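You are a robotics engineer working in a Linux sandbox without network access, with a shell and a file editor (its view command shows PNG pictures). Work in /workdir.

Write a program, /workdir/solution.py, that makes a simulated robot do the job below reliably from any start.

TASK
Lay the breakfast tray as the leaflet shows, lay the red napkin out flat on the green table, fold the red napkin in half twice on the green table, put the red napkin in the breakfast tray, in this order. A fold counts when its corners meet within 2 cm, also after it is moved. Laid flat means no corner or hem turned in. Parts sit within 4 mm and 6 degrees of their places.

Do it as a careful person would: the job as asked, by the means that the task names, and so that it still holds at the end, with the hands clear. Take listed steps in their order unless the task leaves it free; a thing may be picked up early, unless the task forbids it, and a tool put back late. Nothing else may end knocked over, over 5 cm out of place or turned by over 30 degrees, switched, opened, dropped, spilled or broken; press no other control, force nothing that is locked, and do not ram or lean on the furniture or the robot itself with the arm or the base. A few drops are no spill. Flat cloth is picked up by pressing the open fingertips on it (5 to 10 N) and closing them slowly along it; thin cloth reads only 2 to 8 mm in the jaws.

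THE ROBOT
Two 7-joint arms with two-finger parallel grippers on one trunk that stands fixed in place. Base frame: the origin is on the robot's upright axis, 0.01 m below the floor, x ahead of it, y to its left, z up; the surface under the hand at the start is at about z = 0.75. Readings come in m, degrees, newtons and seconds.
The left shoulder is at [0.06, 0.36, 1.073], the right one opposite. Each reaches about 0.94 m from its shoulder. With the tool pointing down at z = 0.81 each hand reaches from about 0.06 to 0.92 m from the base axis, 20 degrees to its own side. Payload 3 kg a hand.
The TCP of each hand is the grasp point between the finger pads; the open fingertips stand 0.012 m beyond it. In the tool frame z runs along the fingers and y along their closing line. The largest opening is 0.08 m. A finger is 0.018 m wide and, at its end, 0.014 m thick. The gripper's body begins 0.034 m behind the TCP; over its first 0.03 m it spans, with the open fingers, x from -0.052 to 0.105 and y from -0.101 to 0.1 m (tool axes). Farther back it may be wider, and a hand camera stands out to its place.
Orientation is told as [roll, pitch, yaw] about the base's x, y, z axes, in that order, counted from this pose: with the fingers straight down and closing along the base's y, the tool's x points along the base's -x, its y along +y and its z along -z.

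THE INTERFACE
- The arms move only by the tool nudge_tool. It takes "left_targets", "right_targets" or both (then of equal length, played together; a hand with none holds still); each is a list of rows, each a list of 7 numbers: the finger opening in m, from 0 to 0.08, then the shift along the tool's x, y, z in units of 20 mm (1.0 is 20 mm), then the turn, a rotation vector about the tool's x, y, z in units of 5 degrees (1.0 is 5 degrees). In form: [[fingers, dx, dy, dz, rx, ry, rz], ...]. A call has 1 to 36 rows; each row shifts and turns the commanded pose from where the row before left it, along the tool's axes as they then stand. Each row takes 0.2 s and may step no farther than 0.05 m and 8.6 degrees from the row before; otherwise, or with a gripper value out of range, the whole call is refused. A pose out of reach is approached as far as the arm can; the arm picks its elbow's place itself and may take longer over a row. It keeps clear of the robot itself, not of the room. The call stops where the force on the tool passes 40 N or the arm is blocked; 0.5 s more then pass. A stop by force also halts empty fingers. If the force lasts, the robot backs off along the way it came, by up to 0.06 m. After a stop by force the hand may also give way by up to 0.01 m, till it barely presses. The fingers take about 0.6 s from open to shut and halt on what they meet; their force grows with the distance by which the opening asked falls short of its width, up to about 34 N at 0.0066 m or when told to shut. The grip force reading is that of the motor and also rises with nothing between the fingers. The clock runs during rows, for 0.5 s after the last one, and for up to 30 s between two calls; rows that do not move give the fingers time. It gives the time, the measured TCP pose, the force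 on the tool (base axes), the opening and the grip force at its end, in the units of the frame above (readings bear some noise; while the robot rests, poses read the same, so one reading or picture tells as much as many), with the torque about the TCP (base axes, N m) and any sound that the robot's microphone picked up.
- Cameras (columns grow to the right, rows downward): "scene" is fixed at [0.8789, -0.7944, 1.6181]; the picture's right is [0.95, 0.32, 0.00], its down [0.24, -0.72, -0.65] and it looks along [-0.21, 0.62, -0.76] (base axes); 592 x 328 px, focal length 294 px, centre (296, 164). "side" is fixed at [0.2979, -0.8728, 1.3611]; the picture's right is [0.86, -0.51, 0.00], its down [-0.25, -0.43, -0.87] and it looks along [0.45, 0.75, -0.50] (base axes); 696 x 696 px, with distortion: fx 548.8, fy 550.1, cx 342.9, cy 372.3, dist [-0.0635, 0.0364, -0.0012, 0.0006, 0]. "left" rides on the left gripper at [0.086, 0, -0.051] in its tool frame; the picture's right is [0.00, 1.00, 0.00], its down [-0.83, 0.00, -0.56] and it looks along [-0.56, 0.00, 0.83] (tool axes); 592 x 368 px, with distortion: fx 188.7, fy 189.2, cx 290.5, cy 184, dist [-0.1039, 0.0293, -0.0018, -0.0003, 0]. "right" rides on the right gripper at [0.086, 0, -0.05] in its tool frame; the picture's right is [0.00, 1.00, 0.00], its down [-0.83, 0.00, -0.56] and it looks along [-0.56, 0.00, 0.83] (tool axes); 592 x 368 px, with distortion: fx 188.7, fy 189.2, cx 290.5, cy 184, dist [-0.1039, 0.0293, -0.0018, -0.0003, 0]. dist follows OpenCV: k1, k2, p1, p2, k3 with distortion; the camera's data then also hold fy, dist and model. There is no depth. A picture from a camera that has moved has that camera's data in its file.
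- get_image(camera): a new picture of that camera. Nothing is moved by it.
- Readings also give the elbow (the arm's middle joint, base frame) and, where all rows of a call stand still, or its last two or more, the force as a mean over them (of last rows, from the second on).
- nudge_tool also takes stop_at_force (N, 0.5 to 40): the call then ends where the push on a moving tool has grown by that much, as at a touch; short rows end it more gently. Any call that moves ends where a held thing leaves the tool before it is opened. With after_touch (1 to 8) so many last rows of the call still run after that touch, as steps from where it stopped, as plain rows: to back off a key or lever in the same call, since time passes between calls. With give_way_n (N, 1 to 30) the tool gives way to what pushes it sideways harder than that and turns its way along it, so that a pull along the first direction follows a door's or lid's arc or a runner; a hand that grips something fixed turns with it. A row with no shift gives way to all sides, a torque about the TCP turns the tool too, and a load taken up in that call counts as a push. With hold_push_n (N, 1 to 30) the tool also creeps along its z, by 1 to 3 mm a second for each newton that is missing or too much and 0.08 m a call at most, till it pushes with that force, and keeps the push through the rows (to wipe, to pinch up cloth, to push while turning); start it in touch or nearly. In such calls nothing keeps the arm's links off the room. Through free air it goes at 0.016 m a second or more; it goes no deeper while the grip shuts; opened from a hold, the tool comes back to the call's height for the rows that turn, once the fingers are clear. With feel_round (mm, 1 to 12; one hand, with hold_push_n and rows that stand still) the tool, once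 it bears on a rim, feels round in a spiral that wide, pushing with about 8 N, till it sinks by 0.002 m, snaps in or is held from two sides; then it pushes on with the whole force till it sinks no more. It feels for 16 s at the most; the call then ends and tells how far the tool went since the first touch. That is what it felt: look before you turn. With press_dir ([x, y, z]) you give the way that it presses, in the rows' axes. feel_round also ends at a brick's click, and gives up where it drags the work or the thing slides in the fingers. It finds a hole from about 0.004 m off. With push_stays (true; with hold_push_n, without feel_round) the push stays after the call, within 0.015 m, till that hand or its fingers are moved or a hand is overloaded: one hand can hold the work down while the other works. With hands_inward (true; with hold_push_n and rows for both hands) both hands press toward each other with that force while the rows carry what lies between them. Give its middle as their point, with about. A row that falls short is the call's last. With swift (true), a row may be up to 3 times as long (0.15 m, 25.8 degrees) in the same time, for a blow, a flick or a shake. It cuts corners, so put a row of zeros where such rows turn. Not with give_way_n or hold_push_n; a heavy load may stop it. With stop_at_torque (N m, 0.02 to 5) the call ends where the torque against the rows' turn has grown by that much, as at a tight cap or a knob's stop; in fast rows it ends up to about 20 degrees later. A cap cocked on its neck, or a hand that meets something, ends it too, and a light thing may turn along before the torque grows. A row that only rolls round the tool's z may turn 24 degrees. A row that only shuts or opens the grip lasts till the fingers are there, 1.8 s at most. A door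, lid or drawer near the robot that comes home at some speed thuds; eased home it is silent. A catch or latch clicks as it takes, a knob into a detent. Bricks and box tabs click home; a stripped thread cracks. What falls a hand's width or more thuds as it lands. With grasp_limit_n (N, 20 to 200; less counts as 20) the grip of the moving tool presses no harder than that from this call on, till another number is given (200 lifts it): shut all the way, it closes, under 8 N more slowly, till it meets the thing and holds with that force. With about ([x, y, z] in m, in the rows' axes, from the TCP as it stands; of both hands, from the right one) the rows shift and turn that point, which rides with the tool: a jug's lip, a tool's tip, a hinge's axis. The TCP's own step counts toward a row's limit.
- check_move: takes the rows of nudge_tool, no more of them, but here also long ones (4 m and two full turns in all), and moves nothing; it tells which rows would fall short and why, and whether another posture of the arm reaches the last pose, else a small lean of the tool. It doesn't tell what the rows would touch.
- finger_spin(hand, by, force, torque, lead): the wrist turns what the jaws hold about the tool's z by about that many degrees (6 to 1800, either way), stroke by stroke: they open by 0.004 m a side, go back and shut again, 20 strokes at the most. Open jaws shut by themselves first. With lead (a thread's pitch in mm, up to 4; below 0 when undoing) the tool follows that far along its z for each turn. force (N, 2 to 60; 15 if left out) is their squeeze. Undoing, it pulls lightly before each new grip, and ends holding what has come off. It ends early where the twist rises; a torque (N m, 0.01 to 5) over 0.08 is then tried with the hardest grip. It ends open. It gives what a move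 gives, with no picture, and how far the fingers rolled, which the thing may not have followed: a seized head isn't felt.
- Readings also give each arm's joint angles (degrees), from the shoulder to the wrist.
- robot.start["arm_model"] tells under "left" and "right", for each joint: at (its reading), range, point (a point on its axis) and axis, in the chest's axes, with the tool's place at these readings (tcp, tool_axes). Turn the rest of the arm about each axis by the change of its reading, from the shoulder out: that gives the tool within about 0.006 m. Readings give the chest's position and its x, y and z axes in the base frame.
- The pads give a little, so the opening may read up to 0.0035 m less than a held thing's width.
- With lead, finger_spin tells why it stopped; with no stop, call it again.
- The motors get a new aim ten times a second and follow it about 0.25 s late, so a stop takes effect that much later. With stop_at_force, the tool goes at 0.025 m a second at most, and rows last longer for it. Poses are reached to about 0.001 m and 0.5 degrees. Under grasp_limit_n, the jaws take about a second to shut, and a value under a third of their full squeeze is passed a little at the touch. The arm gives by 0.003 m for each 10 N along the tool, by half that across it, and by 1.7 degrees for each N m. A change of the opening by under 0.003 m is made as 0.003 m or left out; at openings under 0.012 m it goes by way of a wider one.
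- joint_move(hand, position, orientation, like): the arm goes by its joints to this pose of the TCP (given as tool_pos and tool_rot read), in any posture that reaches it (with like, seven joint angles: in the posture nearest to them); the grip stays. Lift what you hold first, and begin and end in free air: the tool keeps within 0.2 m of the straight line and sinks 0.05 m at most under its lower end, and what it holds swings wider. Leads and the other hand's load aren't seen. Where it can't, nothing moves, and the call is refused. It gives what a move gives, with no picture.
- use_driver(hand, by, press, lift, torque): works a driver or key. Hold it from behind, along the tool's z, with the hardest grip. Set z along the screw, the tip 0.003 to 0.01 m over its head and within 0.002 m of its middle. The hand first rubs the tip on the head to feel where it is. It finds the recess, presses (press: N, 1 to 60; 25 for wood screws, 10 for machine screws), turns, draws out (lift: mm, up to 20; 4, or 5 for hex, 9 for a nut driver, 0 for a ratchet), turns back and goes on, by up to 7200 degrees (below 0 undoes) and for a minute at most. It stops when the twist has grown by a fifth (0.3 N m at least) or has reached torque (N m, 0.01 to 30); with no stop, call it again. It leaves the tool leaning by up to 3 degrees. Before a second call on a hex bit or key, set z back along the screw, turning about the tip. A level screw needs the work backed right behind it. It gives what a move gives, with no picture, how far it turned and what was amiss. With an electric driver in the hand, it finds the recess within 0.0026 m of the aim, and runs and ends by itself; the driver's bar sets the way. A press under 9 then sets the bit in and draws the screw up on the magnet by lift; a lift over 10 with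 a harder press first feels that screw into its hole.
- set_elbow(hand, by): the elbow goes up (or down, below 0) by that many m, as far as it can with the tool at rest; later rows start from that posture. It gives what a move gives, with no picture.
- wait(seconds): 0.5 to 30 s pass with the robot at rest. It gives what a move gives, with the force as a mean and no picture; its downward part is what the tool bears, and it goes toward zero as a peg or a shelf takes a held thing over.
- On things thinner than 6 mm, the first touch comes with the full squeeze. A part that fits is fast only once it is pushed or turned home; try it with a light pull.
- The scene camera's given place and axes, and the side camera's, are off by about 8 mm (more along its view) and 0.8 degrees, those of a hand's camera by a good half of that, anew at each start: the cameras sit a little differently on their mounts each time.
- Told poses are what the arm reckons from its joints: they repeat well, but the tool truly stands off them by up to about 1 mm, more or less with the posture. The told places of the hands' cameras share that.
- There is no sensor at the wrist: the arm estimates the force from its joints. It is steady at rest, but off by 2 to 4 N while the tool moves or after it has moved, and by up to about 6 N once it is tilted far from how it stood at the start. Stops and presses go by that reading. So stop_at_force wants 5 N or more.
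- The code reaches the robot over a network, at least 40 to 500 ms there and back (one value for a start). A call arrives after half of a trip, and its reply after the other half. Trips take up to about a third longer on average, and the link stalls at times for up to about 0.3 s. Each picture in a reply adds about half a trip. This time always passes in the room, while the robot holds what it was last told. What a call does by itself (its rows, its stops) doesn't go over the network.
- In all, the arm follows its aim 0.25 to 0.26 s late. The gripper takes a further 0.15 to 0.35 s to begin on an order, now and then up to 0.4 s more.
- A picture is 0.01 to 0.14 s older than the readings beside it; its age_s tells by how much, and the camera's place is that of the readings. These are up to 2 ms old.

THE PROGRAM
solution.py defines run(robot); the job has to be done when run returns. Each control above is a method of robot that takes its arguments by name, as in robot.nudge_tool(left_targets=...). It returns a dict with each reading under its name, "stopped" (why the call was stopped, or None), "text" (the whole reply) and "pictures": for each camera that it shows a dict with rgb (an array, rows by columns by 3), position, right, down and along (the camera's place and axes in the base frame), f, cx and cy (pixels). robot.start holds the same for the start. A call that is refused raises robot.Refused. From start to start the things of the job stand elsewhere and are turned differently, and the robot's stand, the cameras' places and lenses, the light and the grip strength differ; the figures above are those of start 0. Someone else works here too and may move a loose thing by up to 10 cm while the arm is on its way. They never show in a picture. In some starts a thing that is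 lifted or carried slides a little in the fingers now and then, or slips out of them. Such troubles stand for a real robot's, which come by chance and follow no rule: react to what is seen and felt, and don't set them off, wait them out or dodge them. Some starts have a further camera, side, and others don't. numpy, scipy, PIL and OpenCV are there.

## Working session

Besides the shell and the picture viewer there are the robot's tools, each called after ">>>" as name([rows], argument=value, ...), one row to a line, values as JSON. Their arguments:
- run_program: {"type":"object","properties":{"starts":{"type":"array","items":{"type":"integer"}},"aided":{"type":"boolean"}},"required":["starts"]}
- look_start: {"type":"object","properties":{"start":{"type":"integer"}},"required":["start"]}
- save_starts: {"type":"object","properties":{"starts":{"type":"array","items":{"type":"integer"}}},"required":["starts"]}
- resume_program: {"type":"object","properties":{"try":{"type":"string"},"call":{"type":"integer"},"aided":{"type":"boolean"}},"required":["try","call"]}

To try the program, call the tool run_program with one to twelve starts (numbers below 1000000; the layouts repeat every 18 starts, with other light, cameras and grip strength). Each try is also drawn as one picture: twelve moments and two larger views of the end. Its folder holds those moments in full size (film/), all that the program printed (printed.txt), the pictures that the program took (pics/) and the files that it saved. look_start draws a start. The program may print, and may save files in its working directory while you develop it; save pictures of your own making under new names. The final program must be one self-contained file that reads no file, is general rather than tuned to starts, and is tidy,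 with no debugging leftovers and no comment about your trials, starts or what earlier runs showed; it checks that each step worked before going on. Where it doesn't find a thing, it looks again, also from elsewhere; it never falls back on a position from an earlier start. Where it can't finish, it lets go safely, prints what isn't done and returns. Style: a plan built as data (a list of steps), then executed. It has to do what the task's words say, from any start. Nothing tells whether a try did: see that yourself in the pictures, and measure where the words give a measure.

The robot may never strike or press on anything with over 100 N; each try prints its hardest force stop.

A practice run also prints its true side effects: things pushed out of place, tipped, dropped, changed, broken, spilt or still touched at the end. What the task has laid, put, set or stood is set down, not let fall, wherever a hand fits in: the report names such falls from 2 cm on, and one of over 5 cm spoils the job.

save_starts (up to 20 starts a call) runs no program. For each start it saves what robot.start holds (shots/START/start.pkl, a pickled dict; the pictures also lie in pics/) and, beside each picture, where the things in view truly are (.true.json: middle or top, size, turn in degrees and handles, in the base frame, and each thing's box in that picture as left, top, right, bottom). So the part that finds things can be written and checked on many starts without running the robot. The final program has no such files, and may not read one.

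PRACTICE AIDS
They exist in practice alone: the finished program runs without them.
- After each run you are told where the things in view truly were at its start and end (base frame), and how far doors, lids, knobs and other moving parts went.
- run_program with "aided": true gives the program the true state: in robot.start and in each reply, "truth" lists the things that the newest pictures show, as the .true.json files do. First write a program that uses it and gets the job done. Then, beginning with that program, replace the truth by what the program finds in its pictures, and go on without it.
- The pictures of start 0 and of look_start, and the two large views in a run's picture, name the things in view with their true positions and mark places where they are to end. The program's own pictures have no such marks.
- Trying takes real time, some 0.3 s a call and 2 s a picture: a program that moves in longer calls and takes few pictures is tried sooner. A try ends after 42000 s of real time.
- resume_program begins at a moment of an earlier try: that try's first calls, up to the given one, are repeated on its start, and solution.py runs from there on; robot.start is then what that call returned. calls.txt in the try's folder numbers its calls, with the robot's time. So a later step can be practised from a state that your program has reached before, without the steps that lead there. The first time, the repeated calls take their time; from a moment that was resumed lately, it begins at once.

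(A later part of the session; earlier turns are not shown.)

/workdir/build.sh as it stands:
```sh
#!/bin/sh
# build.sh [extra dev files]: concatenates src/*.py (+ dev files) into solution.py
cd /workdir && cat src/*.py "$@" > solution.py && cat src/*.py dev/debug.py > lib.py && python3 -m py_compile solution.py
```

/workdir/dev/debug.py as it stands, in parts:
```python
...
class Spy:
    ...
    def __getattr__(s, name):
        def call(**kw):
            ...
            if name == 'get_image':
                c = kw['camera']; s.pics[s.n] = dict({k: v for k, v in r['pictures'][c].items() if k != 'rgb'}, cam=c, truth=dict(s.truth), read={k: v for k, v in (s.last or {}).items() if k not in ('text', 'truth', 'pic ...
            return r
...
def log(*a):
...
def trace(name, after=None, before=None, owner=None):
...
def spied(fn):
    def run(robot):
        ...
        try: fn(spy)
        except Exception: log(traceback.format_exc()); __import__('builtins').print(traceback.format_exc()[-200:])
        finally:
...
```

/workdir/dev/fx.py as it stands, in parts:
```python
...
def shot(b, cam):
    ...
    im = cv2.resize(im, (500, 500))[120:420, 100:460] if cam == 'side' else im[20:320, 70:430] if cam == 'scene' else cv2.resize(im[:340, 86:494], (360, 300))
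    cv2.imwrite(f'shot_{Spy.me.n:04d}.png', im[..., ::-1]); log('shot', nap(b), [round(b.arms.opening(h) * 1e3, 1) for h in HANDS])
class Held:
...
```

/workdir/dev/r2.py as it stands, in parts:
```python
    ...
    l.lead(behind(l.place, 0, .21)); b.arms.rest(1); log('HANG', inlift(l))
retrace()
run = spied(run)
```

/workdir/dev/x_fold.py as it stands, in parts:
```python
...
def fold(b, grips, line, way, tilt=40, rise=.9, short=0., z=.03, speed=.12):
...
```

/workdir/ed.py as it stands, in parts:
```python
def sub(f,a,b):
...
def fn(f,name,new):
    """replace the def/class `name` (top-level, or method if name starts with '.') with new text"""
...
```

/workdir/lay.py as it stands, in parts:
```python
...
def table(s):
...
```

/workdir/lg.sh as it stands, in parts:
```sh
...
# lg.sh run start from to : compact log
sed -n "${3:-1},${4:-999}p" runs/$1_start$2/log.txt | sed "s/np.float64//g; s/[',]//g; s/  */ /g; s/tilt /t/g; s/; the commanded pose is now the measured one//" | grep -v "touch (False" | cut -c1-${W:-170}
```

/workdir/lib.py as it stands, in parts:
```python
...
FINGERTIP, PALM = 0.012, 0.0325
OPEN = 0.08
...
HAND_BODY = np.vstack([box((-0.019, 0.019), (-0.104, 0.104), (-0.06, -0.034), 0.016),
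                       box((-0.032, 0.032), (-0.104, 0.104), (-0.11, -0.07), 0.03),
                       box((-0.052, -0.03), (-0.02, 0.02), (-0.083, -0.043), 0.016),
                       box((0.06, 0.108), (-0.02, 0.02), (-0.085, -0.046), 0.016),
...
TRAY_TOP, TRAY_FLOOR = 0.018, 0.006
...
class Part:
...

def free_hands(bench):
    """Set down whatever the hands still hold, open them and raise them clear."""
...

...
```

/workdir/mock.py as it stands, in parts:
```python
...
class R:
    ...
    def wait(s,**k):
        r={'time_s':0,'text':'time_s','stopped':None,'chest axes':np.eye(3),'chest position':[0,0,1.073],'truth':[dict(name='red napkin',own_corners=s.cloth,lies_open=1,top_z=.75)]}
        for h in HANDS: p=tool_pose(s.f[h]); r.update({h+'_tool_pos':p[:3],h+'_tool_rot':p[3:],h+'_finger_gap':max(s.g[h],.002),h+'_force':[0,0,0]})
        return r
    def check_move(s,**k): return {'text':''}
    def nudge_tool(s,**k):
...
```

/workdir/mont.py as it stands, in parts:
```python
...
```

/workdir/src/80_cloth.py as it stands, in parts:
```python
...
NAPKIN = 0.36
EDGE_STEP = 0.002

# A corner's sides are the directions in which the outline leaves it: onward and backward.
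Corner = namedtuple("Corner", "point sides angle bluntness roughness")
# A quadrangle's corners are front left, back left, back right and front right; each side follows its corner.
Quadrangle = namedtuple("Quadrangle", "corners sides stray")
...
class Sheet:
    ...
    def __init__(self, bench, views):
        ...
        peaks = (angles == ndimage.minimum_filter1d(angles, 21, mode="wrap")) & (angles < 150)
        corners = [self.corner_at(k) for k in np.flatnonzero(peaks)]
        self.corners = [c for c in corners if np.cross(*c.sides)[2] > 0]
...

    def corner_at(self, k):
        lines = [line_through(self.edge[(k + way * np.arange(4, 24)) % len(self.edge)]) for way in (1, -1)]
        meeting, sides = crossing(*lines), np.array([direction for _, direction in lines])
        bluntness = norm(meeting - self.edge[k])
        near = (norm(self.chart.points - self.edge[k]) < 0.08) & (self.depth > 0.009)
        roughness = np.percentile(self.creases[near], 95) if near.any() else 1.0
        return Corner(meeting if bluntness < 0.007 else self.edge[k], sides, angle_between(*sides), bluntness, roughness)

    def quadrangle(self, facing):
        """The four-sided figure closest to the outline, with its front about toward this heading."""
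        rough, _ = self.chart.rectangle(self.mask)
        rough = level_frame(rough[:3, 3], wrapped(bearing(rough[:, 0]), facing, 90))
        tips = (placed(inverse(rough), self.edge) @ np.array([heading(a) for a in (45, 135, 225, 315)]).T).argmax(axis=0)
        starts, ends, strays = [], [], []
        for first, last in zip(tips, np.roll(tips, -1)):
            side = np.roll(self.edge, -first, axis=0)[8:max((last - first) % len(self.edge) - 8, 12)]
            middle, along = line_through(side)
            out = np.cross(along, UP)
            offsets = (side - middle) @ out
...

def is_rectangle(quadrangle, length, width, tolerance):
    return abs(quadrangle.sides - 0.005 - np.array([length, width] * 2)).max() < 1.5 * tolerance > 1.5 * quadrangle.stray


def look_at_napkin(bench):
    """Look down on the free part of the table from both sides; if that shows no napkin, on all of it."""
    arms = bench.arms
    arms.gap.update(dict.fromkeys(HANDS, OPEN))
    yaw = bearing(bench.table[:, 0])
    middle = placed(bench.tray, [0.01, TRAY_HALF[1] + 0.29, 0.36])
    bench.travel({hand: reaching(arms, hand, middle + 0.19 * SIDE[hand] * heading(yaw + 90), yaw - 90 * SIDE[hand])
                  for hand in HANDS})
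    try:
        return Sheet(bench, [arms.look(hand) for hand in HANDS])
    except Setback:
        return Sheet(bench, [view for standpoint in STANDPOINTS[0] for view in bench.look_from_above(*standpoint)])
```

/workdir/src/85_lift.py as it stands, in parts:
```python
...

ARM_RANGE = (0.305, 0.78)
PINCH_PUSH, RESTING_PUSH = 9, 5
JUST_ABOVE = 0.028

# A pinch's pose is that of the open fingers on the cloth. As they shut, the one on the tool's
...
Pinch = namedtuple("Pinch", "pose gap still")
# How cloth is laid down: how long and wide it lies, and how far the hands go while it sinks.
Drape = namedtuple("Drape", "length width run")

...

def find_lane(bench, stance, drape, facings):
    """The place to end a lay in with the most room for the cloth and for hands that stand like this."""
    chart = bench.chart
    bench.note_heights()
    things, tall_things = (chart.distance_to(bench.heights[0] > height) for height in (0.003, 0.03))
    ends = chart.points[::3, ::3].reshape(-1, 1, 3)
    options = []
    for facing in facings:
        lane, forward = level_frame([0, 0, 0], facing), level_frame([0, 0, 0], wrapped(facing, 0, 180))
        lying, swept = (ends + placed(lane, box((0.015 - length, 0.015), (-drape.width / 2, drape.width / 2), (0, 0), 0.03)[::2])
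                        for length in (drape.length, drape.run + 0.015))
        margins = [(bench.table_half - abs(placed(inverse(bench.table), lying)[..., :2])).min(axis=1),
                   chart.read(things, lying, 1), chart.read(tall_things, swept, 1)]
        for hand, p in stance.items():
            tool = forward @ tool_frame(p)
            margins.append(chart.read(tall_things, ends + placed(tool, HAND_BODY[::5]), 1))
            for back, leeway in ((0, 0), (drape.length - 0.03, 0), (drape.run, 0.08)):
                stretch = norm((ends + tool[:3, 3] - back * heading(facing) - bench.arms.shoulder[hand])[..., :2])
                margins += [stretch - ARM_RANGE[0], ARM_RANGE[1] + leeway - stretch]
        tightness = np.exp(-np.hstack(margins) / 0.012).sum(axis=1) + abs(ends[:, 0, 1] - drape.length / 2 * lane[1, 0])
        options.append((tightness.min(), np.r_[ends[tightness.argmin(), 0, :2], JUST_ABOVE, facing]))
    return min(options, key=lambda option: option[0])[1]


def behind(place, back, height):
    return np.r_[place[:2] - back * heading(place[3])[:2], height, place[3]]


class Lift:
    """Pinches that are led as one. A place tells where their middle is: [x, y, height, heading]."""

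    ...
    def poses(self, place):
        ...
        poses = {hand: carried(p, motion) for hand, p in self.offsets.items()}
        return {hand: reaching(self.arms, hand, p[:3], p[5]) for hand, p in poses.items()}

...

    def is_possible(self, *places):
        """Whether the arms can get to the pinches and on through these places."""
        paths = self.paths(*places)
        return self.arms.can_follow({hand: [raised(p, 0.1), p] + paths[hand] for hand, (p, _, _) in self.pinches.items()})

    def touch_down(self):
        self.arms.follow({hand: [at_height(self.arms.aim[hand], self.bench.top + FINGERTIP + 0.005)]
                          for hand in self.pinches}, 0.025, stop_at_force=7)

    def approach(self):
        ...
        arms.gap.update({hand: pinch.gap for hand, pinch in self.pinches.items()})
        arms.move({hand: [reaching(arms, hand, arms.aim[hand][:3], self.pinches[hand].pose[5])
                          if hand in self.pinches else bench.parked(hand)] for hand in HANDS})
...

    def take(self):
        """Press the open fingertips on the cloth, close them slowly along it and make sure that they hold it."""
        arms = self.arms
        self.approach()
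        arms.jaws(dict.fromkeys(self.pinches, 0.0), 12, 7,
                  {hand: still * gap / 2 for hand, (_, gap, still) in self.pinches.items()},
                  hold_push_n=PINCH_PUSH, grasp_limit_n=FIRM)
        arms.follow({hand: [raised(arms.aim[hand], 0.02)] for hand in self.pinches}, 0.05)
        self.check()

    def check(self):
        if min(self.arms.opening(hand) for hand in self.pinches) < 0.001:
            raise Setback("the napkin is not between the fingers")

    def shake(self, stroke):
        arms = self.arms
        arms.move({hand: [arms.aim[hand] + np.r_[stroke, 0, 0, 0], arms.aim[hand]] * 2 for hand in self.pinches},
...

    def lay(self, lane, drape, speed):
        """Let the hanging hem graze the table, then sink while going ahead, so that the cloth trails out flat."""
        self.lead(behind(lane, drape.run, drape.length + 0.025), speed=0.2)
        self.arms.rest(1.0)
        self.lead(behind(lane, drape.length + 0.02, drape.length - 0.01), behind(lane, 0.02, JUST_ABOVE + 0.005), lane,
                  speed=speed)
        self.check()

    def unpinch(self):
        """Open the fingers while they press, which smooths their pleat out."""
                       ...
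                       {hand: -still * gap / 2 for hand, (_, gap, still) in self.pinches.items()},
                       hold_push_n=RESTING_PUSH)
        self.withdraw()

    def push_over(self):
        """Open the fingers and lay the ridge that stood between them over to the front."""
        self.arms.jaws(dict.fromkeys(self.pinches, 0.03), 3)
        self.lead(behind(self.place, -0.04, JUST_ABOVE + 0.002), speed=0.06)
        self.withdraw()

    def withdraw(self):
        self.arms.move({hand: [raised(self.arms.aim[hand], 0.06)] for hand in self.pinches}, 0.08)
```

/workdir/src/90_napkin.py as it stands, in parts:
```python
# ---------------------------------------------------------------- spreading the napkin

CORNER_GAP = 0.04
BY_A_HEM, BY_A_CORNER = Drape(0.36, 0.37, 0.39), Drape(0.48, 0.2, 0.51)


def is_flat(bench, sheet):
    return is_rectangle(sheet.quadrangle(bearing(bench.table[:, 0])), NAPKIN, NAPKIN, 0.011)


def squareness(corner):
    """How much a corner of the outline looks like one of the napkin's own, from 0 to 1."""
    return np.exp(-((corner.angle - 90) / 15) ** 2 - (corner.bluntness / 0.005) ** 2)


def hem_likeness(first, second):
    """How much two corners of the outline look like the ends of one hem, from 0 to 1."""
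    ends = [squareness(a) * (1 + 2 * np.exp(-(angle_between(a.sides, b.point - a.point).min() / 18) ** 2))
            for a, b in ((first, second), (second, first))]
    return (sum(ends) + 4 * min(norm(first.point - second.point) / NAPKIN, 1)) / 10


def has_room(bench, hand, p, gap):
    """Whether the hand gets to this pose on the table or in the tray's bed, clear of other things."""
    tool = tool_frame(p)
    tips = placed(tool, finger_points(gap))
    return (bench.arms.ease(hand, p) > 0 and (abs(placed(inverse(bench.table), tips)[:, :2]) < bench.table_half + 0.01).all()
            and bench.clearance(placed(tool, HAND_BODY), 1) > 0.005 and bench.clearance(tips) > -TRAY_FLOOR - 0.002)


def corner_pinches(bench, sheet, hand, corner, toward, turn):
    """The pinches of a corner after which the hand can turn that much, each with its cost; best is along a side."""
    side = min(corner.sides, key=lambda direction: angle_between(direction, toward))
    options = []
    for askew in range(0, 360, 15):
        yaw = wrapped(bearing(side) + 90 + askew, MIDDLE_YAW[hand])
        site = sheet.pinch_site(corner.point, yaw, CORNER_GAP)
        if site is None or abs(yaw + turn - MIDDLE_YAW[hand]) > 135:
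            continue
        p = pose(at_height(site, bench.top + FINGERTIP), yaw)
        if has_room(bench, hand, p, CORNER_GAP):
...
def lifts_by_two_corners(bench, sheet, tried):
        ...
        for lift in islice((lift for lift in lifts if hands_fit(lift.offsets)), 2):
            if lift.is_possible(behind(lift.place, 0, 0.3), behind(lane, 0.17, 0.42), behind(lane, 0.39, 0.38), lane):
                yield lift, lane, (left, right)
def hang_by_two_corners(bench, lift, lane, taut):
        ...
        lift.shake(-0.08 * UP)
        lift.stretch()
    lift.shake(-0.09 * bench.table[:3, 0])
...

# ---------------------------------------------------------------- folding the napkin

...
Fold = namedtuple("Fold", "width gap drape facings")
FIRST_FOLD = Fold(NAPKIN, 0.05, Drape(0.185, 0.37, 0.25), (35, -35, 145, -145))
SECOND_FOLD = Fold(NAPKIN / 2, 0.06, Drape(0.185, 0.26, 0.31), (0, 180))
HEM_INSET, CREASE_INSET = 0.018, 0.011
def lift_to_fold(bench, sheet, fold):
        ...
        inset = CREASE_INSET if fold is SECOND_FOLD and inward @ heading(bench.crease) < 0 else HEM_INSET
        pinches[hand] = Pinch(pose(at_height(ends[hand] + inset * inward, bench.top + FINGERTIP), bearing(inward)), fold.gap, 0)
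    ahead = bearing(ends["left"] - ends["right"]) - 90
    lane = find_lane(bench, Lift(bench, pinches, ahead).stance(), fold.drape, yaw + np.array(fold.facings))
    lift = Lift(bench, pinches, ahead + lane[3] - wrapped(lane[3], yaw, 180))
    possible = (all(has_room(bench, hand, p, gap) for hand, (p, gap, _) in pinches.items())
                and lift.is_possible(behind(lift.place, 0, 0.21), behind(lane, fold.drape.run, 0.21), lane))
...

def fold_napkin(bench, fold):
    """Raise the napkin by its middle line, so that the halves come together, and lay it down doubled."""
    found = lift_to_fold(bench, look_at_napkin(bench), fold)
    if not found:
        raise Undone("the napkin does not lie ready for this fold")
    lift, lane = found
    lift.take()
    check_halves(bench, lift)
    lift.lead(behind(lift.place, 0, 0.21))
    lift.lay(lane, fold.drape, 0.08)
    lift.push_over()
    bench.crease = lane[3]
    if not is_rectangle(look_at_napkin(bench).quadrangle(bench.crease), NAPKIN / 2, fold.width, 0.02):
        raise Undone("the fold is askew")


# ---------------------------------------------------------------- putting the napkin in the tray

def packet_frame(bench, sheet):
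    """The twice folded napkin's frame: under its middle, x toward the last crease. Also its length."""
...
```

```bash
cd /workdir && python3 - <<'E'
from ed import *
C='src/80_cloth.py'
sub(C,'''# A corner's sides are the directions in which the outline leaves it: onward and backward.
Corner = namedtuple("Corner", "point sides angle bluntness roughness")''','''# A corner's sides are the directions in which the outline leaves it: onward and backward.
# Its squareness, from 0 to 1, is how much it looks like one of the napkin's own corners lying flat.
Corner = namedtuple("Corner", "point sides squareness")''')
sub(C,'EDGE_STEP = 0.002\n','EDGE_STEP = 0.002\nSQUARE_ENOUGH = 0.3\n')
fn(C,'.corner_at','''
    def corner_at(self, k):
        """The corner at this point of the outline, judged near its tip and, as that may be bent, farther off."""
        near = (norm(self.chart.points - self.edge[k]) < 0.08) & (self.depth > 0.009)
        roughness = max(np.percentile(self.creases[near], 95) - 0.015, 0) if near.any() else 0.1
        readings = []
        for first, last, trust in ((4, 24, 1.0), (18, 42, 0.75)):
            runs = [self.edge[(k + way * np.arange(first, last)) % len(self.edge)] for way in (1, -1)]
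            lines = [line_through(run) for run in runs]
            meeting, sides = crossing(*lines), np.array([along for _, along in lines])
            waviness = max(norm(np.cross(run - middle, along)).max() for run, (middle, along) in zip(runs, lines))
            flaws = [(angle_between(*sides) - 90) / 18, norm(meeting - self.edge[k]) / (first * EDGE_STEP),
                     waviness / 0.006, roughness / 0.025]
            squareness = trust * np.exp(-norm(flaws) ** 2)
            if squareness > SQUARE_ENOUGH or not readings:
                readings.append(Corner(meeting if squareness > SQUARE_ENOUGH else self.edge[k], sides, squareness))
        return max(readings, key=lambda corner: corner.squareness)
''')
fn(C,'.pinch_site','''
    def pinch_site(self, point, yaw, gap, astride):
        """The place nearest to the point where both open fingertips stand on the cloth, or astride it; or None."""
        sites = point + square_of_shifts(0.072, 0.002)
        between, *tips = (self.chart.read(self.depth, sites + side * (gap / 2 + 0.007) * heading(yaw + 90))
                          for side in (0, -1, 1))
        if astride:
            sites = sites[(between > 0.011) & (np.maximum(*tips) < -0.011) & (norm(sites - point) > 0.025)]
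        else:
            sites = sites[(between > 0.011) & (np.minimum(*tips) > 0.011)]
        return sites[norm(sites - point).argmin()] if len(sites) else None
''')
fn(C,'is_rectangle','''
def is_rectangle(quadrangle, length, width, tolerance):
    return quadrangle.stray < tolerance and abs(quadrangle.sides - [length, width] * 2).max() < 1.5 * tolerance
''')
fn(C,'look_at_napkin','''
def look_at_napkin(bench):
    """Look down from both sides on where the napkin was last; if it isn't there, find it and look again."""
    arms = bench.arms
    arms.gap.update(dict.fromkeys(HANDS, OPEN))
    yaw = bearing(bench.table[:, 0])
    for _ in range(3):
        if bench.napkin is None:
            views = [view for standpoint in STANDPOINTS[0] for view in bench.look_from_above(*standpoint)]
            bench.napkin = Sheet(bench, views).middle
        expected, bench.napkin = bench.napkin, None
        above = np.r_[np.clip(expected[:2], (0.4, -0.13), (0.66, 0.16)), bench.top + 0.36]
        bench.travel({hand: bench.reaching(hand, above + 0.19 * side * heading(yaw + 90), yaw - 90 * side)
                      for hand, side in SIDE.items()})
        arms.spread_elbows()
        sheet = Sheet(bench, [arms.look(hand) for hand in HANDS])
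        bench.napkin = sheet.middle
        if norm(sheet.middle - expected) < 0.12:
            return sheet
    raise Setback("the napkin does not stay where it is")
''')
L='src/85_lift.py'
fn(L,'tipped',''); fn(L,'reaching',''); fn(L,'carried','')
s=open(L).read().replace('reaching(self.arms, hand,','self.bench.reaching(hand,').replace('[reaching(arms, hand,','[bench.reaching(hand,'); open(L,'w').write(s)
sub(L,'ARM_RANGE = (0.305, 0.78)','ARM_RANGE = (0.28, 0.83)')
sub(L,'''# How cloth is laid down: how long and wide it lies, and how far the hands go while it sinks.
Drape = namedtuple("Drape", "length width run")''','''# How cloth is laid down: how long and wide it lies, how far the hands go while it sinks and how high they end.
Drape = namedtuple("Drape", "length width run height")''')
sub(L,'JUST_ABOVE = 0.028\n','')
fn(L,'find_lane','''
def find_lane(bench, stance, drape, facings):
    """The place to end a lay in with the most room for the cloth and for hands that stand like this.

    Also gives how tight it is there: above 1, something hardly fits.
    """
    chart = bench.chart
    bench.note_heights()
    things, tall_things = (-chart.depth_in(bench.heights[0] > height) for height in (0.003, 0.03))
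    ends = chart.points[::3, ::3].reshape(-1, 1, 3)
    options = []
    for facing in facings:
        lane, forward = level_frame([0, 0, 0], facing), level_frame([0, 0, 0], wrapped(facing, 0, 180))
        across = (-drape.width / 2, drape.width / 2)
        lying, swept = (ends + placed(lane, box((0.015 - length, 0.015), across, (0, 0), 0.03)[::2])
                        for length in (drape.length, drape.run + 0.03))
        margins = [(bench.table_half - 0.012 - abs(placed(inverse(bench.table), lying)[..., :2])).min(axis=1),
                   chart.read(things, lying, 1), chart.read(tall_things, swept, 1)]
        for hand, p in stance.items():
            tool = forward @ tool_frame(p)
            for back, leeway in ((0, 0), (drape.length - 0.03, 0), (drape.run, 0.06)):
                moved = ends - back * heading(facing)
                stretch = norm((moved + tool[:3, 3] - bench.arms.shoulder[hand])[..., :2])
                margins += [stretch + leeway - ARM_RANGE[0], ARM_RANGE[1] + leeway - stretch,
                            chart.read(tall_things, moved + placed(tool, HAND_BODY[::7]), 1) + 0.02 + leeway]
        tightness = sum(np.exp(-margin.min(axis=1) / 0.015) for margin in margins)
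        tightness += 12 * (ends[:, 0, 1] - drape.length / 2 * lane[1, 0]) ** 2
        options.append((np.r_[ends[tightness.argmin(), 0, :2], drape.height, facing], tightness.min()))
    return min(options, key=lambda option: option[1])
''')
fn(L,'.is_possible','''
    def is_possible(self, *places):
        """Whether the arms can get to the pinches and on through these places, clear of each other."""
        paths = self.paths(*places)
        if any(self.arms.gap_between(dict(zip(paths, poses))) < ARMS_APART for poses in zip(*paths.values())):
            return False
        return self.arms.can_follow({hand: [raised(pinch.pose, 0.1), pinch.pose] + paths[hand]
                                     for hand, pinch in self.pinches.items()})
''')
sub(L,'PINCH_PUSH,','ARMS_APART = 0.025\nPINCH_PUSH,') if open(L).read().count('PINCH_PUSH,')==1 else sub(L,'\nPINCH_PUSH,','\nARMS_APART = 0.025\nPINCH_PUSH,')
fn(L,'.take','''
    def take(self):
        """Press the open fingertips on the cloth, close them slowly along it and make sure that they hold it."""
        arms = self.arms
        self.approach()
        arms.jaws(dict.fromkeys(self.pinches, 0.0), 12, 7,
                  {hand: still * gap / 2 for hand, (_, gap, still) in self.pinches.items()},
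                  hold_push_n=PINCH_PUSH, grasp_limit_n=FIRM)
        arms.follow({hand: [raised(arms.aim[hand], 0.008)] for hand in self.pinches}, 0.02)
        missed = [pinch.pose for hand, pinch in self.pinches.items() if arms.opening(hand) < CLOTH_READS]
        if missed:
            self.bench.last_pinches += missed
            self.unpinch()
            self.withdraw()
            raise Setback("the fingers did not catch the napkin")
''')
sub(L,'for hand in self.pinches) < 0.001:\n            raise Setback("the napkin is not between the fingers")','for hand in self.pinches) < CLOTH_READS:\n            raise Setback("the napkin slipped from the fingers")')
sub(L,'ARMS_APART = 0.025\n','ARMS_APART = 0.025\nCLOTH_READS = 0.001\n')
fn(L,'.stretch','''
    def set_apart(self, distance):
        for p in self.offsets.values():
            p[:2] = 0, np.sign(p[1]) * distance / 2

    def stretch(self):
        """Move the hands apart till the cloth between them is taut, then ease it a little; gives their distance."""
        self.set_apart(0.48)
        self.arms.follow(self.paths(self.place), 0.008, stop_at_force=5)
        distance = norm((self.arms.measured("left") - self.arms.measured("right"))[:3]) - 0.01
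        self.set_apart(distance)
        self.lead(self.place)
        return distance
''')
fn(L,'.lay','''
    def lay(self, lane, drape, speed):
        """Let the hanging hem graze the table, then sink while going ahead, so that the cloth trails out flat."""
        self.bench.napkin = at_height(behind(lane, drape.length / 2, 0)[:3], self.bench.top)
        self.lead(behind(lane, drape.run, drape.length + 0.025), speed=0.2)
        self.arms.rest(1.5)
        self.lead(behind(lane, drape.length + 0.02, drape.length - 0.01), behind(lane, 0.02, drape.height + 0.005),
                  lane, speed=speed)
''')
sub(L,'''                       hold_push_n=RESTING_PUSH)
        self.withdraw()
''','''                       hold_push_n=RESTING_PUSH)

    def let_go_of_hem(self, distance):
        """Land moving back and inward, which splays the drooping corners; then open, and draw the slack out."""
        self.set_apart(distance - 2 * SPLAY)
        self.lead(behind(self.place, SPLAY, FINGERTIP + 0.01), speed=0.05)
        self.unpinch()
        lane = level_frame([0, 0, 0], self.place[3])
        self.arms.move({hand: [self.arms.aim[hand] + np.r_[placed(lane, [2 * SPLAY, np.sign(p[1]) * SPLAY, 0]), 0, 0, 0]]
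                        for hand, p in self.offsets.items()}, 0.03, hold_push_n=RESTING_PUSH)
''')
sub(L,'CLOTH_READS = 0.001\n','CLOTH_READS = 0.001\nSPLAY = 0.02\n')
sub(L,'JUST_ABOVE + 0.002','0.03')
N='src/90_napkin.py'
s=open(N).read(); i=s.index('# ---------------------------------------------------------------- folding')
open(N,'w').write('''# ---------------------------------------------------------------- spreading the napkin

# A grip is a way to take a corner: how wide the fingers open, whether they stand astride the cloth,
# and what it costs to close them at this or that angle to the corner's side.
Grip = namedtuple("Grip", "gap astride costs")
NEAT_GRIPS = [Grip(0.04, False, {0: 0.0, 90: 0.06, 180: 0.0, 270: 0.06})]
ROUGH_GRIPS = [Grip(0.07, False, dict.fromkeys(range(0, 360, 15), 0.07)),
               Grip(OPEN, True, dict.fromkeys(range(0, 360, 15), 0.07))]
BY_A_HEM, BY_A_CORNER = Drape(0.36, 0.37, 0.39, 0.05), Drape(0.46, 0.2, 0.47, 0.03)


def is_flat(bench, sheet):
    return is_rectangle(sheet.quadrangle(bearing(bench.table[:, 0])), NAPKIN, NAPKIN, 0.011)


def hem_likeness(first, second):
    """How much two corners of the outline look like the ends of one hem, from 0 to 1."""
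    ends = [a.squareness * (1 + 2 * np.exp(-(angle_between(a.sides, b.point - a.point).min() / 18) ** 2))
            for a, b in ((first, second), (second, first))]
    return (sum(ends) + 4 * np.exp(-((norm(first.point - second.point) - NAPKIN) / 0.13) ** 2)) / 10


def has_room(bench, hand, pinch):
    """Whether the hand gets to this pinch on the table or in the tray's bed, clear of other things."""
    tips = placed(tool_frame(pinch.pose), finger_points(pinch.gap))
    over_table = abs(placed(inverse(bench.table), pinch.pose[:3])[:2]) < bench.table_half
    return bench.room(hand, pinch.pose) > 0 and over_table.all() and bench.clearance(tips) > -TRAY_FLOOR - 0.004


def corner_pinches(bench, sheet, hand, corner, toward, turn):
    """The pinches of a corner after which the hand can turn that much, each with its cost, the best first."""
    side = min(corner.sides, key=lambda direction: angle_between(direction, toward))
    options = []
    for grip in NEAT_GRIPS * bool(corner.squareness > SQUARE_ENOUGH) + ROUGH_GRIPS:
        for askew, cost in grip.costs.items():
            yaw = wrapped(bearing(side) + 90 + askew, MIDDLE_YAW[hand])
            site = sheet.pinch_site(corner.point, yaw, grip.gap, grip.astride)
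            if site is None or abs(yaw + turn - MIDDLE_YAW[hand]) > 115:
                continue
            still = 0 if grip.astride else np.sign((site - corner.point) @ heading(yaw + 90))
            pinch = Pinch(bench.reaching(hand, at_height(site, bench.top + FINGERTIP), yaw), grip.gap, still)
            repeats = sum(norm(p[:2] - site[:2]) < 0.04 and abs(wrapped(p[5] - yaw, 0, 180)) < 25
                          for p in bench.last_pinches)
            if has_room(bench, hand, pinch):
                options.append((cost + norm(site - corner.point) + abs(yaw + turn) / 20000 + 0.025 * repeats, pinch))
    return sorted(options, key=lambda option: option[0])


def lifts_by_two_corners(bench, sheet):
    """Lifts by two corners of the outline that lie about side by side, the most promising first, with their lanes."""
    def promise(pair):
        repeats = sum(norm(p[:2] - corner.point[:2]) < 0.08 for p, corner in product(bench.last_pinches, pair))
        return hem_likeness(*pair) - 0.06 * repeats

    yaw = bearing(bench.table[:, 0])
    pairs = [(a, b) for a, b in product(sheet.corners, repeat=2)
             if norm(a.point - b.point) > 0.2 and abs(bearing(a.point - b.point) - 90) < 60]
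    stance = {hand: pose([0, 0.13 * SIDE[hand], 0]) for hand in HANDS}
    lanes = {way: find_lane(bench, stance, BY_A_HEM, [yaw + way])[0] for way in (0, 180)}
    for left, right in sorted(pairs, key=promise, reverse=True)[:8]:
        ahead = bearing(left.point - right.point) - 90
        lane = lanes[180 if (sheet.middle - left.point) @ heading(ahead) > -0.02 else 0]
        options = product(corner_pinches(bench, sheet, "left", left, right.point - left.point, yaw - ahead)[:12],
                          corner_pinches(bench, sheet, "right", right, left.point - right.point, yaw - ahead)[:12])
        lifts = (Lift(bench, {"left": a, "right": b}, lane[3] + ahead - yaw)
                 for (_, a), (_, b) in sorted(options, key=lambda pair: pair[0][0] + pair[1][0]))
        for lift in islice((lift for lift in lifts if bench.arms.gap_between(lift.poses(lift.place)) > 0.035), 2):
            if lift.is_possible(behind(lift.place, 0, 0.3), behind(lane, 0.17, 0.42), behind(lane, 0.39, 0.38), lane):
                yield lift, lane


def hang_by_two_corners(bench, lift, lane):
    """Lift the napkin, shake it out and lay it down again."""
    lift.take()
    lift.lead(behind(lift.place, 0, 0.3), behind(lane, 0.17, 0.42), speed=0.2)
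    lift.shake(-0.08 * UP)
    lift.check()
    distance = lift.stretch()
    lift.shake(-0.09 * bench.table[:3, 0])
    drape = BY_A_HEM._replace(width=max(distance + 0.08, BY_A_HEM.width))
    lane, _ = find_lane(bench, lift.stance(), drape, [lane[3]])
    lift.lay(behind(lane, SPLAY, drape.height), drape._replace(run=drape.run - SPLAY), 0.15)
    lift.let_go_of_hem(distance)
    lift.withdraw()
    bench.last_pinches = [bench.arms.aim[hand] for hand in HANDS]


def hang_by_one_corner(bench, sheet):
    """Lift the napkin by one point and lay it across the table at full length: its far tip is then a corner."""
    options = []
    for hand in HANDS:
        stance = {hand: pose([0, 0, 0], MIDDLE_YAW[hand])}
        lane, tightness = find_lane(bench, stance, BY_A_CORNER, (-125, -105, -85, -60, 60, 85, 105, 125))
        options += [(cost - 0.02 * corner.squareness + 0.05 * tightness, hand, pinch, lane) for corner in sheet.corners
                    for cost, pinch in corner_pinches(bench, sheet, hand, corner, sheet.middle - corner.point, 0)]
    if not options:
        raise Setback("no hand can take the napkin where it lies")
    _, hand, pinch, lane = min(options, key=lambda option: option[0])
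    lift = Lift(bench, {hand: pinch}, lane[3] + pinch.pose[5] - MIDDLE_YAW[hand])
    lift.take()
    lift.lead(behind(lift.place, 0, 0.3), behind(lane, 0.25, 0.53), speed=0.2)
    lift.shake(-0.1 * UP)
    lift.check()
    lift.lay(lane, BY_A_CORNER, 0.17)
    lift.unpinch()
    lift.withdraw()
    bench.last_pinches = []


def shake_out(bench, sheet):
    found = next(lifts_by_two_corners(bench, sheet), None)
    if found:
        hang_by_two_corners(bench, *found)
    else:
        hang_by_one_corner(bench, sheet)


def spread_napkin(bench):
    """Hang the napkin from its corners and lay it down again till it lies flat where it can be folded."""
    for _ in range(8):
        sheet = look_at_napkin(bench)
        if is_flat(bench, sheet) and lift_to_fold(bench, sheet, FIRST_FOLD):
            return
        shake_out(bench, sheet)
    raise Setback("the napkin does not lie flat")


'''+s[i:])
sub(N,'Drape(0.185, 0.37, 0.25), (35, -35, 145, -145))','Drape(0.185, 0.37, 0.25, 0.028), (-45, 135))')
sub(N,'Drape(0.185, 0.26, 0.31)','Drape(0.185, 0.26, 0.31, 0.028)')
sub(N,'''        pinches[hand] = Pinch(pose(at_height(ends[hand] + inset * inward, bench.top + FINGERTIP), bearing(inward)), fold.gap, 0)
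''','''        site = at_height(ends[hand] + inset * inward, bench.top + FINGERTIP)
        pinches[hand] = Pinch(pose(site, bearing(inward)), fold.gap, 0)
''')
sub(N,'    lane = find_lane(bench, Lift','    lane, _ = find_lane(bench, Lift')
sub(N,'all(has_room(bench, hand, p, gap) for hand, (p, gap, _) in pinches.items())','all(has_room(bench, hand, pinch) for hand, pinch in pinches.items())')
fn(N,'fold_napkin','''
def fold_napkin(bench, fold):
    """Raise the napkin by its middle line, so that the halves come together, and lay it down doubled."""
    found = lift_to_fold(bench, look_at_napkin(bench), fold)
    if found:
        found = lift_to_fold(bench, found[0].look_closely(), fold)
    if not found:
        raise Undone("the napkin does not lie ready for this fold")
    lift, lane = found
    lift.take()
    check_halves(bench, lift)
    lift.lead(behind(lift.place, 0, 0.21))
    lift.lay(lane, fold.drape, 0.08)
    lift.check()
    lift.push_over()
    bench.crease, bench.last_pinches = lane[3], []
    if not is_rectangle(look_at_napkin(bench).quadrangle(bench.crease), NAPKIN / 2, fold.width, 0.02):
        raise Undone("the fold is askew")
''')
sub(L,'''    def touch_down(self):''','''    def look_closely(self):
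        """The napkin as it shows from not far above the pinches."""
        self.bench.travel({hand: raised(pinch.pose, 0.15) for hand, pinch in self.pinches.items()})
        return Sheet(self.bench, [self.arms.look(hand) for hand in self.pinches])

    def touch_down(self):''')
E
cat > dev/cd.py <<'E'
import os
def tp(b, x, y, z=0.0): return placed(b.table, [x, y, z])
def intab(b, p): return (placed(inverse(b.table), p) * 1e3).round().astype(int).tolist()
def own(): return np.array(Spy.me.truth['red napkin']['own_corners'])
def face(): o = own(); return '+' if np.cross(o[1] - o[0], o[2] - o[1])[2] > 0 else '-'
def nap(b):
    t = Spy.me.truth.get('red napkin')
    return t and (intab(b, t['own_corners']), t['lies_open'], round((t['top_z'] - b.top) * 1e3))
def gaps(b): return [round(b.arms.opening(h) * 1e3, 1) for h in HANDS]
def hands(b): return [(h[0], intab(b, b.arms.measured(h)[:3]), round(b.arms.opening(h) * 1e3, 1), b.arms.force(h).round().tolist()) for h in HANDS]
def snap(b, cam='scene'):
    b.robot.get_image(camera=cam); log('snap', nap(b), hands(b))
_sheet = Sheet.__init__
def _sheet2(self, b, views, *a):
    _sheet(self, b, views, *a)
    c = self.chart; im = c.rgb.astype(np.uint8).copy()
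    def cell(p): return tuple(int(q) for q in np.round(c.cells(p))[::-1])
    for p in self.edge[::3]: cv2.circle(im, cell(p), 0, (255, 255, 0), -1)
    for q in self.corners: cv2.circle(im, cell(q.point), 5 + int(6 * q.squareness), (0, 255, 255), 1)
    if 'red napkin' in Spy.me.truth:
        for p, col in zip(own(), [(255, 255, 255), (0, 0, 255), (0, 0, 0), (255, 0, 255)]): cv2.circle(im, cell(p), 3, col, -1)
    b.pic = (im, cell, Spy.me.n); save_top(b)
    q = self.quadrangle(0); log('sheet', (q.sides * 1e3).round().astype(int), round(q.stray * 1e3), nap(b))
def save_top(b):
    im = b.pic[0][:310, 30:][::-1, ::-1].copy()
    cv2.putText(im, f'{b.pic[2]}', (44, 34), 0, 0.6, (255, 255, 255), 1)
    cv2.imwrite(f'top_{b.pic[2]:04d}.png', im[..., ::-1])
Sheet.__init__ = _sheet2
def restored(robot, src):
    b = Bench(robot); D = pickle.load(open(f'/workdir/runs/{src}/data.pkl', 'rb'))
    for h in HANDS: b.arms.mount[h].error = D['mount'][h][1]
    b.table, b.table_half, b.tray = D['table'], D['half'], D['tray']
    return b
def rel():
    if 'red napkin' not in Spy.me.truth: return None
    o = own(); return (norm(o[:, None] - o) * 1e3).round().astype(int)[np.triu_indices(4, 1)].tolist()
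def inlift(l):
    if 'red napkin' not in Spy.me.truth: return None
    return (placed(inverse(level_frame([*l.place[:2], l.bench.top], l.place[3])), own()) * 1e3).round().astype(int).tolist()
def shot(b, cam):
    im = np.array(b.robot.get_image(camera=cam)['pictures'][cam]['rgb'], np.uint8)
    im = cv2.resize(im, (500, 500))[120:420, 100:460] if cam == 'side' else im[20:320, 110:470] if cam == 'scene' else cv2.resize(im[:340, 86:494], (360, 300))
    cv2.imwrite(f'shot_{Spy.me.n:04d}.png', im[..., ::-1])
def swivel(b):
    out = []
    for h in HANDS:
        s = b.arms.shoulder[h]; d = b.arms.measured(h)[:3] - s
        out.append(int(SIDE[h] * (np.array(b.arms.state[h + '_elbow']) - s) @ heading(bearing(d) + 90) * 100))
    return out
_take = Lift.take
def _take2(l):
    b = l.bench; n0 = len(b.last_pinches)
    try: _take(l)
    finally:
        for h, p in l.pinches.items():
            miss = any(q is p.pose for q in b.last_pinches[n0:])
            log('PINCH', h[0], 'gap', p.gap, 'MISS' if miss else round(b.arms.opening(h) * 1e3, 1), intab(b, p.pose[:3])[:2], 'yaw', round(p.pose[5]), 'lean', round(p.pose[4]), 'sw', swivel(b)[h == 'right'])
            if hasattr(b, 'pic'): cv2.line(b.pic[0], *[b.pic[1](p.pose[:3] + k * p.gap / 2 * heading(p.pose[5] + 90)) for k in (1, -1)], (0, 0, 0) if miss else (255, 255, 255), 2)
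        if hasattr(b, 'pic'): save_top(b)
Lift.take = _take2
trace('stretch', lambda r, l: round(r, 3), owner=Lift)
trace('lay', lambda r, l, lane, *a: (intab(l.bench, lane[:3])[:2], round(lane[3]), gaps(l.bench), inlift(l)), owner=Lift)
trace('let_go_of_hem', lambda r, l, *a: inlift(l), owner=Lift)
trace('push_over', lambda r, l: inlift(l), owner=Lift)
trace('is_possible', lambda r, l, *a: r, owner=Lift)
trace('packet_frame', lambda r, b, s: ('PACKET', rel()))
trace('free_hands')
def print(*a): log('PRINT', *a)
def retrace():
    PLAN[:] = [s._replace(action=globals().get(s.action.__name__, s.action)) for s in PLAN]
def closeup(b, h, pt, yaw, z=.05):
    b.arms.gap[h] = OPEN
    b.travel({h: pose(at_height(pt, b.top + z) + .02 * heading(yaw), yaw)}, .08); shot(b, h)
class TimeUp(Exception): pass
def time_limit(seconds):
    look = globals()['look_at_napkin']
    def limited(b):
        s = look(b)
        if Spy.me.t > seconds: raise TimeUp
        return s
    globals()['look_at_napkin'] = limited
E
python3 - <<'E'
from ed import *
sub('/workdir/dev/debug.py',"        except Exception: log(","        except Exception as e: type(e).__name__ == 'TimeUp' or log(")
sub('/workdir/dev/debug.py',"log(traceback.format_exc()); __import__","log(traceback.format_exc()) or __import__")
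sub('/workdir/mock.py',"h+'_force':[0,0,0]}","h+'_force':[0,0,0],h+'_elbow':[.1,.36*SIDE[h],1.3],h+'_joint angles':[0]*7}")
sub('/workdir/mock.py',"    def check_move(","    def joint_move(s,**k): return s.wait()\n    def check_move(")
E
sed -i 's/^retrace()/time_limit(1150); retrace()/' dev/r2.py; ./build.sh dev/debug.py dev/cd.py dev/r2.py && time OMP_NUM_THREADS=1 python3 mock.py
cat > t1.py <<'E'
from rv import *
import time
np.set_printoptions(precision=3,suppress=True)
for s in (4,10,14,16):
    R=Run(f'runs/032_start{s}'); ks=sorted(R.pics); N=[int(f[-8:-4]) for f in sorted(glob.glob(R.d+'/top_*'))]
    b=bench_of(R,[R.view(k) for k in [k for k in ks if k<N[0]-1][-6:-2]]); b.arms.can_follow=lambda p:True; b.last_pinches=[]
    b.parts={p:R.true(N[0],p) for p in PARTS}; yaw=bearing(b.table[:,0]); T=lambda l:(placed(inverse(b.table),l[0][:3])[:2],round(l[0][3]),round(l[1],2))
    st={hand: pose([0, 0.13 * SIDE[hand], 0]) for hand in HANDS}; t=time.time()
    print(s,b.table_half,[T(find_lane(b,st,BY_A_HEM,[yaw+w])) for w in (0,180)],round(time.time()-t,1))
    print('  one',[T(find_lane(b,{h:pose([0,0,0],MIDDLE_YAW[h])},BY_A_CORNER,(-125,-105,-85,-60,60,85,105,125))) for h in HANDS])
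    for f,d in ((FIRST_FOLD,.162),(SECOND_FOLD,.075)):
        st={h: pose([0,d*SIDE[h],0],-90*SIDE[h]) for h in HANDS}; out=[]
        for fa in f.facings:
            l=find_lane(b,st,f.drape,[yaw+fa]); out.append((T(l),round(b.arms.gap_between({h:carried(p,level_frame(l[0][:3]+UP*b.top,wrapped(l[0][3],0,180))) for h,p in st.items()}),3)))
        print('  fold',out)
    print('  gap2',[round(b.arms.gap_between({h:carried(p,b.table@level_frame([-.14,.09,0],a)) for h,p in st.items()}),3) for a in (-45,-20,0,20,45,60)])
E
OMP_NUM_THREADS=1 python3 t1.py | sed 's/np.float64//g;s/array//g'
```

```text
[53 0s] PRINT fold the napkin in half: the napkin does not lie ready for this fold
[70 0s] PRINT fold the napkin in half: the napkin does not lie ready for this fold
[73 0s] PRINT not done: lay the napkin out flat
[73 0s] PRINT not done: fold the napkin in half
[73 0s] PRINT not done: fold the napkin in half again
[73 0s] PRINT not done: put the napkin in the tray
[73 0s] END real 8
4 [0.353 0.493] [(([0.046, 0.059]), -6, (0.17)), (([-0.287,  0.059]), 174, (0.2))] 1.1
  one [(([0.01 , 0.311]), 60, (0.12)), (([-0.215,  0.275]), 85, (0.65))]
  fold [((([-0.062,  0.023]), -51, (0.32)), (0.094)), ((([-0.17 ,  0.203]), 129, (0.51)), (0.047))]
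  fold [((([-0.035,  0.032]), -6, (0.01)), (0.04)), ((([-0.251,  0.023]), 174, (0.02)), (0.04))]
  gap2 [(-0.049), (-0.003), (0.036), (0.04), (0.04), (0.034)]
10 [0.353 0.493] [(([0.037, 0.14 ]), -2, (0.6)), (([-0.17 ,  0.275]), 178, (1.06))] 1.0
  one [(([0.037, 0.338]), 60, (0.01)), (([-0.143, -0.067]), -105, (0.01))]
  fold [((([0.001, 0.095]), -47, (0.01)), (0.123)), ((([-0.134,  0.257]), 133, (0.07)), (0.096))]
  fold [((([-0.071,  0.14 ]), -2, (0.01)), (0.04)), ((([-0.278,  0.149]), 178, (0.09)), (0.04))]
  gap2 [(-0.003), (0.04), (0.04), (0.04), (0.04), (0.026)]
14 [0.354 0.494] [(([0.045, 0.076]), 2, (1.13)), (([-0.306,  0.139]), 182, (1.39))] 1.0
  one [(([0.036, 0.292]), 60, (0.86)), (([-0.162, -0.158]), -85, (0.9))]
  fold [((([-0.072,  0.211]), -43, (1.26)), (0.084)), ((([-0.189,  0.328]), 137, (1.14)), (0.053))]
  fold [((([-0.099,  0.238]), 2, (0.63)), (0.033)), ((([-0.297,  0.238]), 182, (0.85)), (0.04))]
  gap2 [(-0.027), (0.021), (0.04), (0.04), (0.036), (0.015)]
16 [0.355 0.493] [(([0.152, 0.239]), -5, (0.21)), (([-0.172,  0.248]), 175, (0.25))] 1.0
  one [(([-0.19 , -0.013]), -125, (0.09)), (([-0.118, -0.031]), -105, (0.08))]
  fold [((([-0.028,  0.167]), -50, (0.03)), (0.121)), ((([-0.145,  0.284]), 130, (0.07)), (0.107))]
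  fold [((([0.062, 0.257]), -5, (0.0)), (0.04)), ((([-0.136,  0.257]), 175, (0.02)), (0.04))]
  gap2 [(-0.001), (0.04), (0.04), (0.04), (0.03), (0.009)]
real	0m8.379s
user	0m7.648s
sys	0m0.727s
```

```bash
cd /workdir && python3 - <<'E'
from rv import *
ims=[np.array(Image.open(f)) for f in sorted(glob.glob('/tmp/mock/top_005*.png'),key=os.path.getmtime)[-1:]]
for s in (10,14):
    R=Run(f'runs/032_start{s}'); ks=sorted(R.pics); N=[int(f[-8:-4]) for f in sorted(glob.glob(R.d+'/top_*'))]
    b=bench_of(R,[R.view(k) for k in [k for k in ks if k<N[0]-1][-6:-2]])
    im=b.chart.rgb.astype(np.uint8)//2; im[b.heights[0]>.003]+=np.uint8([0,0,120]); im[b.heights[0]>.03]+=np.uint8([120,0,0]); ims.append(im[::-1,::-1].copy())
mont(ims,'pics/a.png',3)
E
```

```text
(no output)
```

View /workdir/pics/a.png

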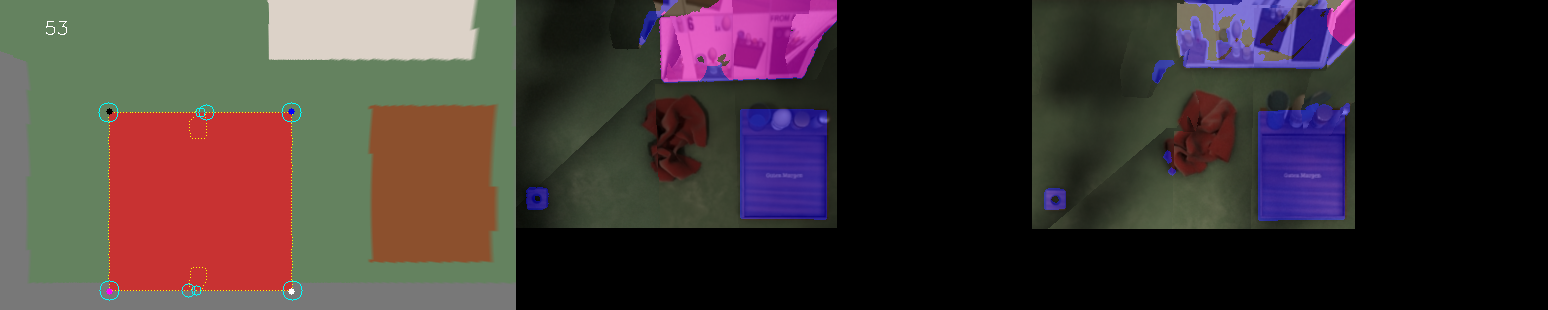

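```bash
cd /workdir && python3 - <<'E'
from rv import *
R=Run(f'runs/032_start14'); ks=sorted(R.pics); N=[int(f[-8:-4]) for f in sorted(glob.glob(R.d+'/top_*'))]
V=[R.view(k) for k in [k for k in ks if k<N[0]-1][-6:-2]]; b=bench_of(R,V); c=b.chart
t=placed(inverse(b.table),c.points); m=(t[...,0]>.17)&(t[...,1]<0)&(t[...,1]>-.35)
for v in V:
    col=v.colours(c.points[m]); rgb=sample(v.rgb,v.project(c.points[m]))
    print({k:round(col[k].mean(),2) for k in ('seen','green','red')}, np.percentile(rgb[col['green']],[10,50,90],axis=0).round().tolist() if col['green'].any() else '', np.median(v.rgb[v.masks['green']>0],axis=0))
E
```

```text
{'seen': np.float64(0.35), 'green': np.float64(0.12), 'red': np.float64(0.0)} [[254.0, 240.0, 196.0], [255.0, 243.0, 200.0], [255.0, 246.0, 202.0]] [120. 137.  98.]
{'seen': np.float64(0.85), 'green': np.float64(0.01), 'red': np.float64(0.0)} [[159.0, 148.0, 125.0], [170.0, 161.0, 137.0], [177.0, 169.0, 145.0]] [114. 129.  92.]
{'seen': np.float64(0.84), 'green': np.float64(0.03), 'red': np.float64(0.0)} [[178.0, 168.0, 143.0], [255.0, 236.0, 194.0], [255.0, 237.0, 196.0]] [110. 124.  90.]
{'seen': np.float64(0.89), 'green': np.float64(0.2), 'red': np.float64(0.0)} [[252.0, 234.0, 191.0], [255.0, 237.0, 195.0], [255.0, 241.0, 199.0]] [121. 136.  98.]
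```

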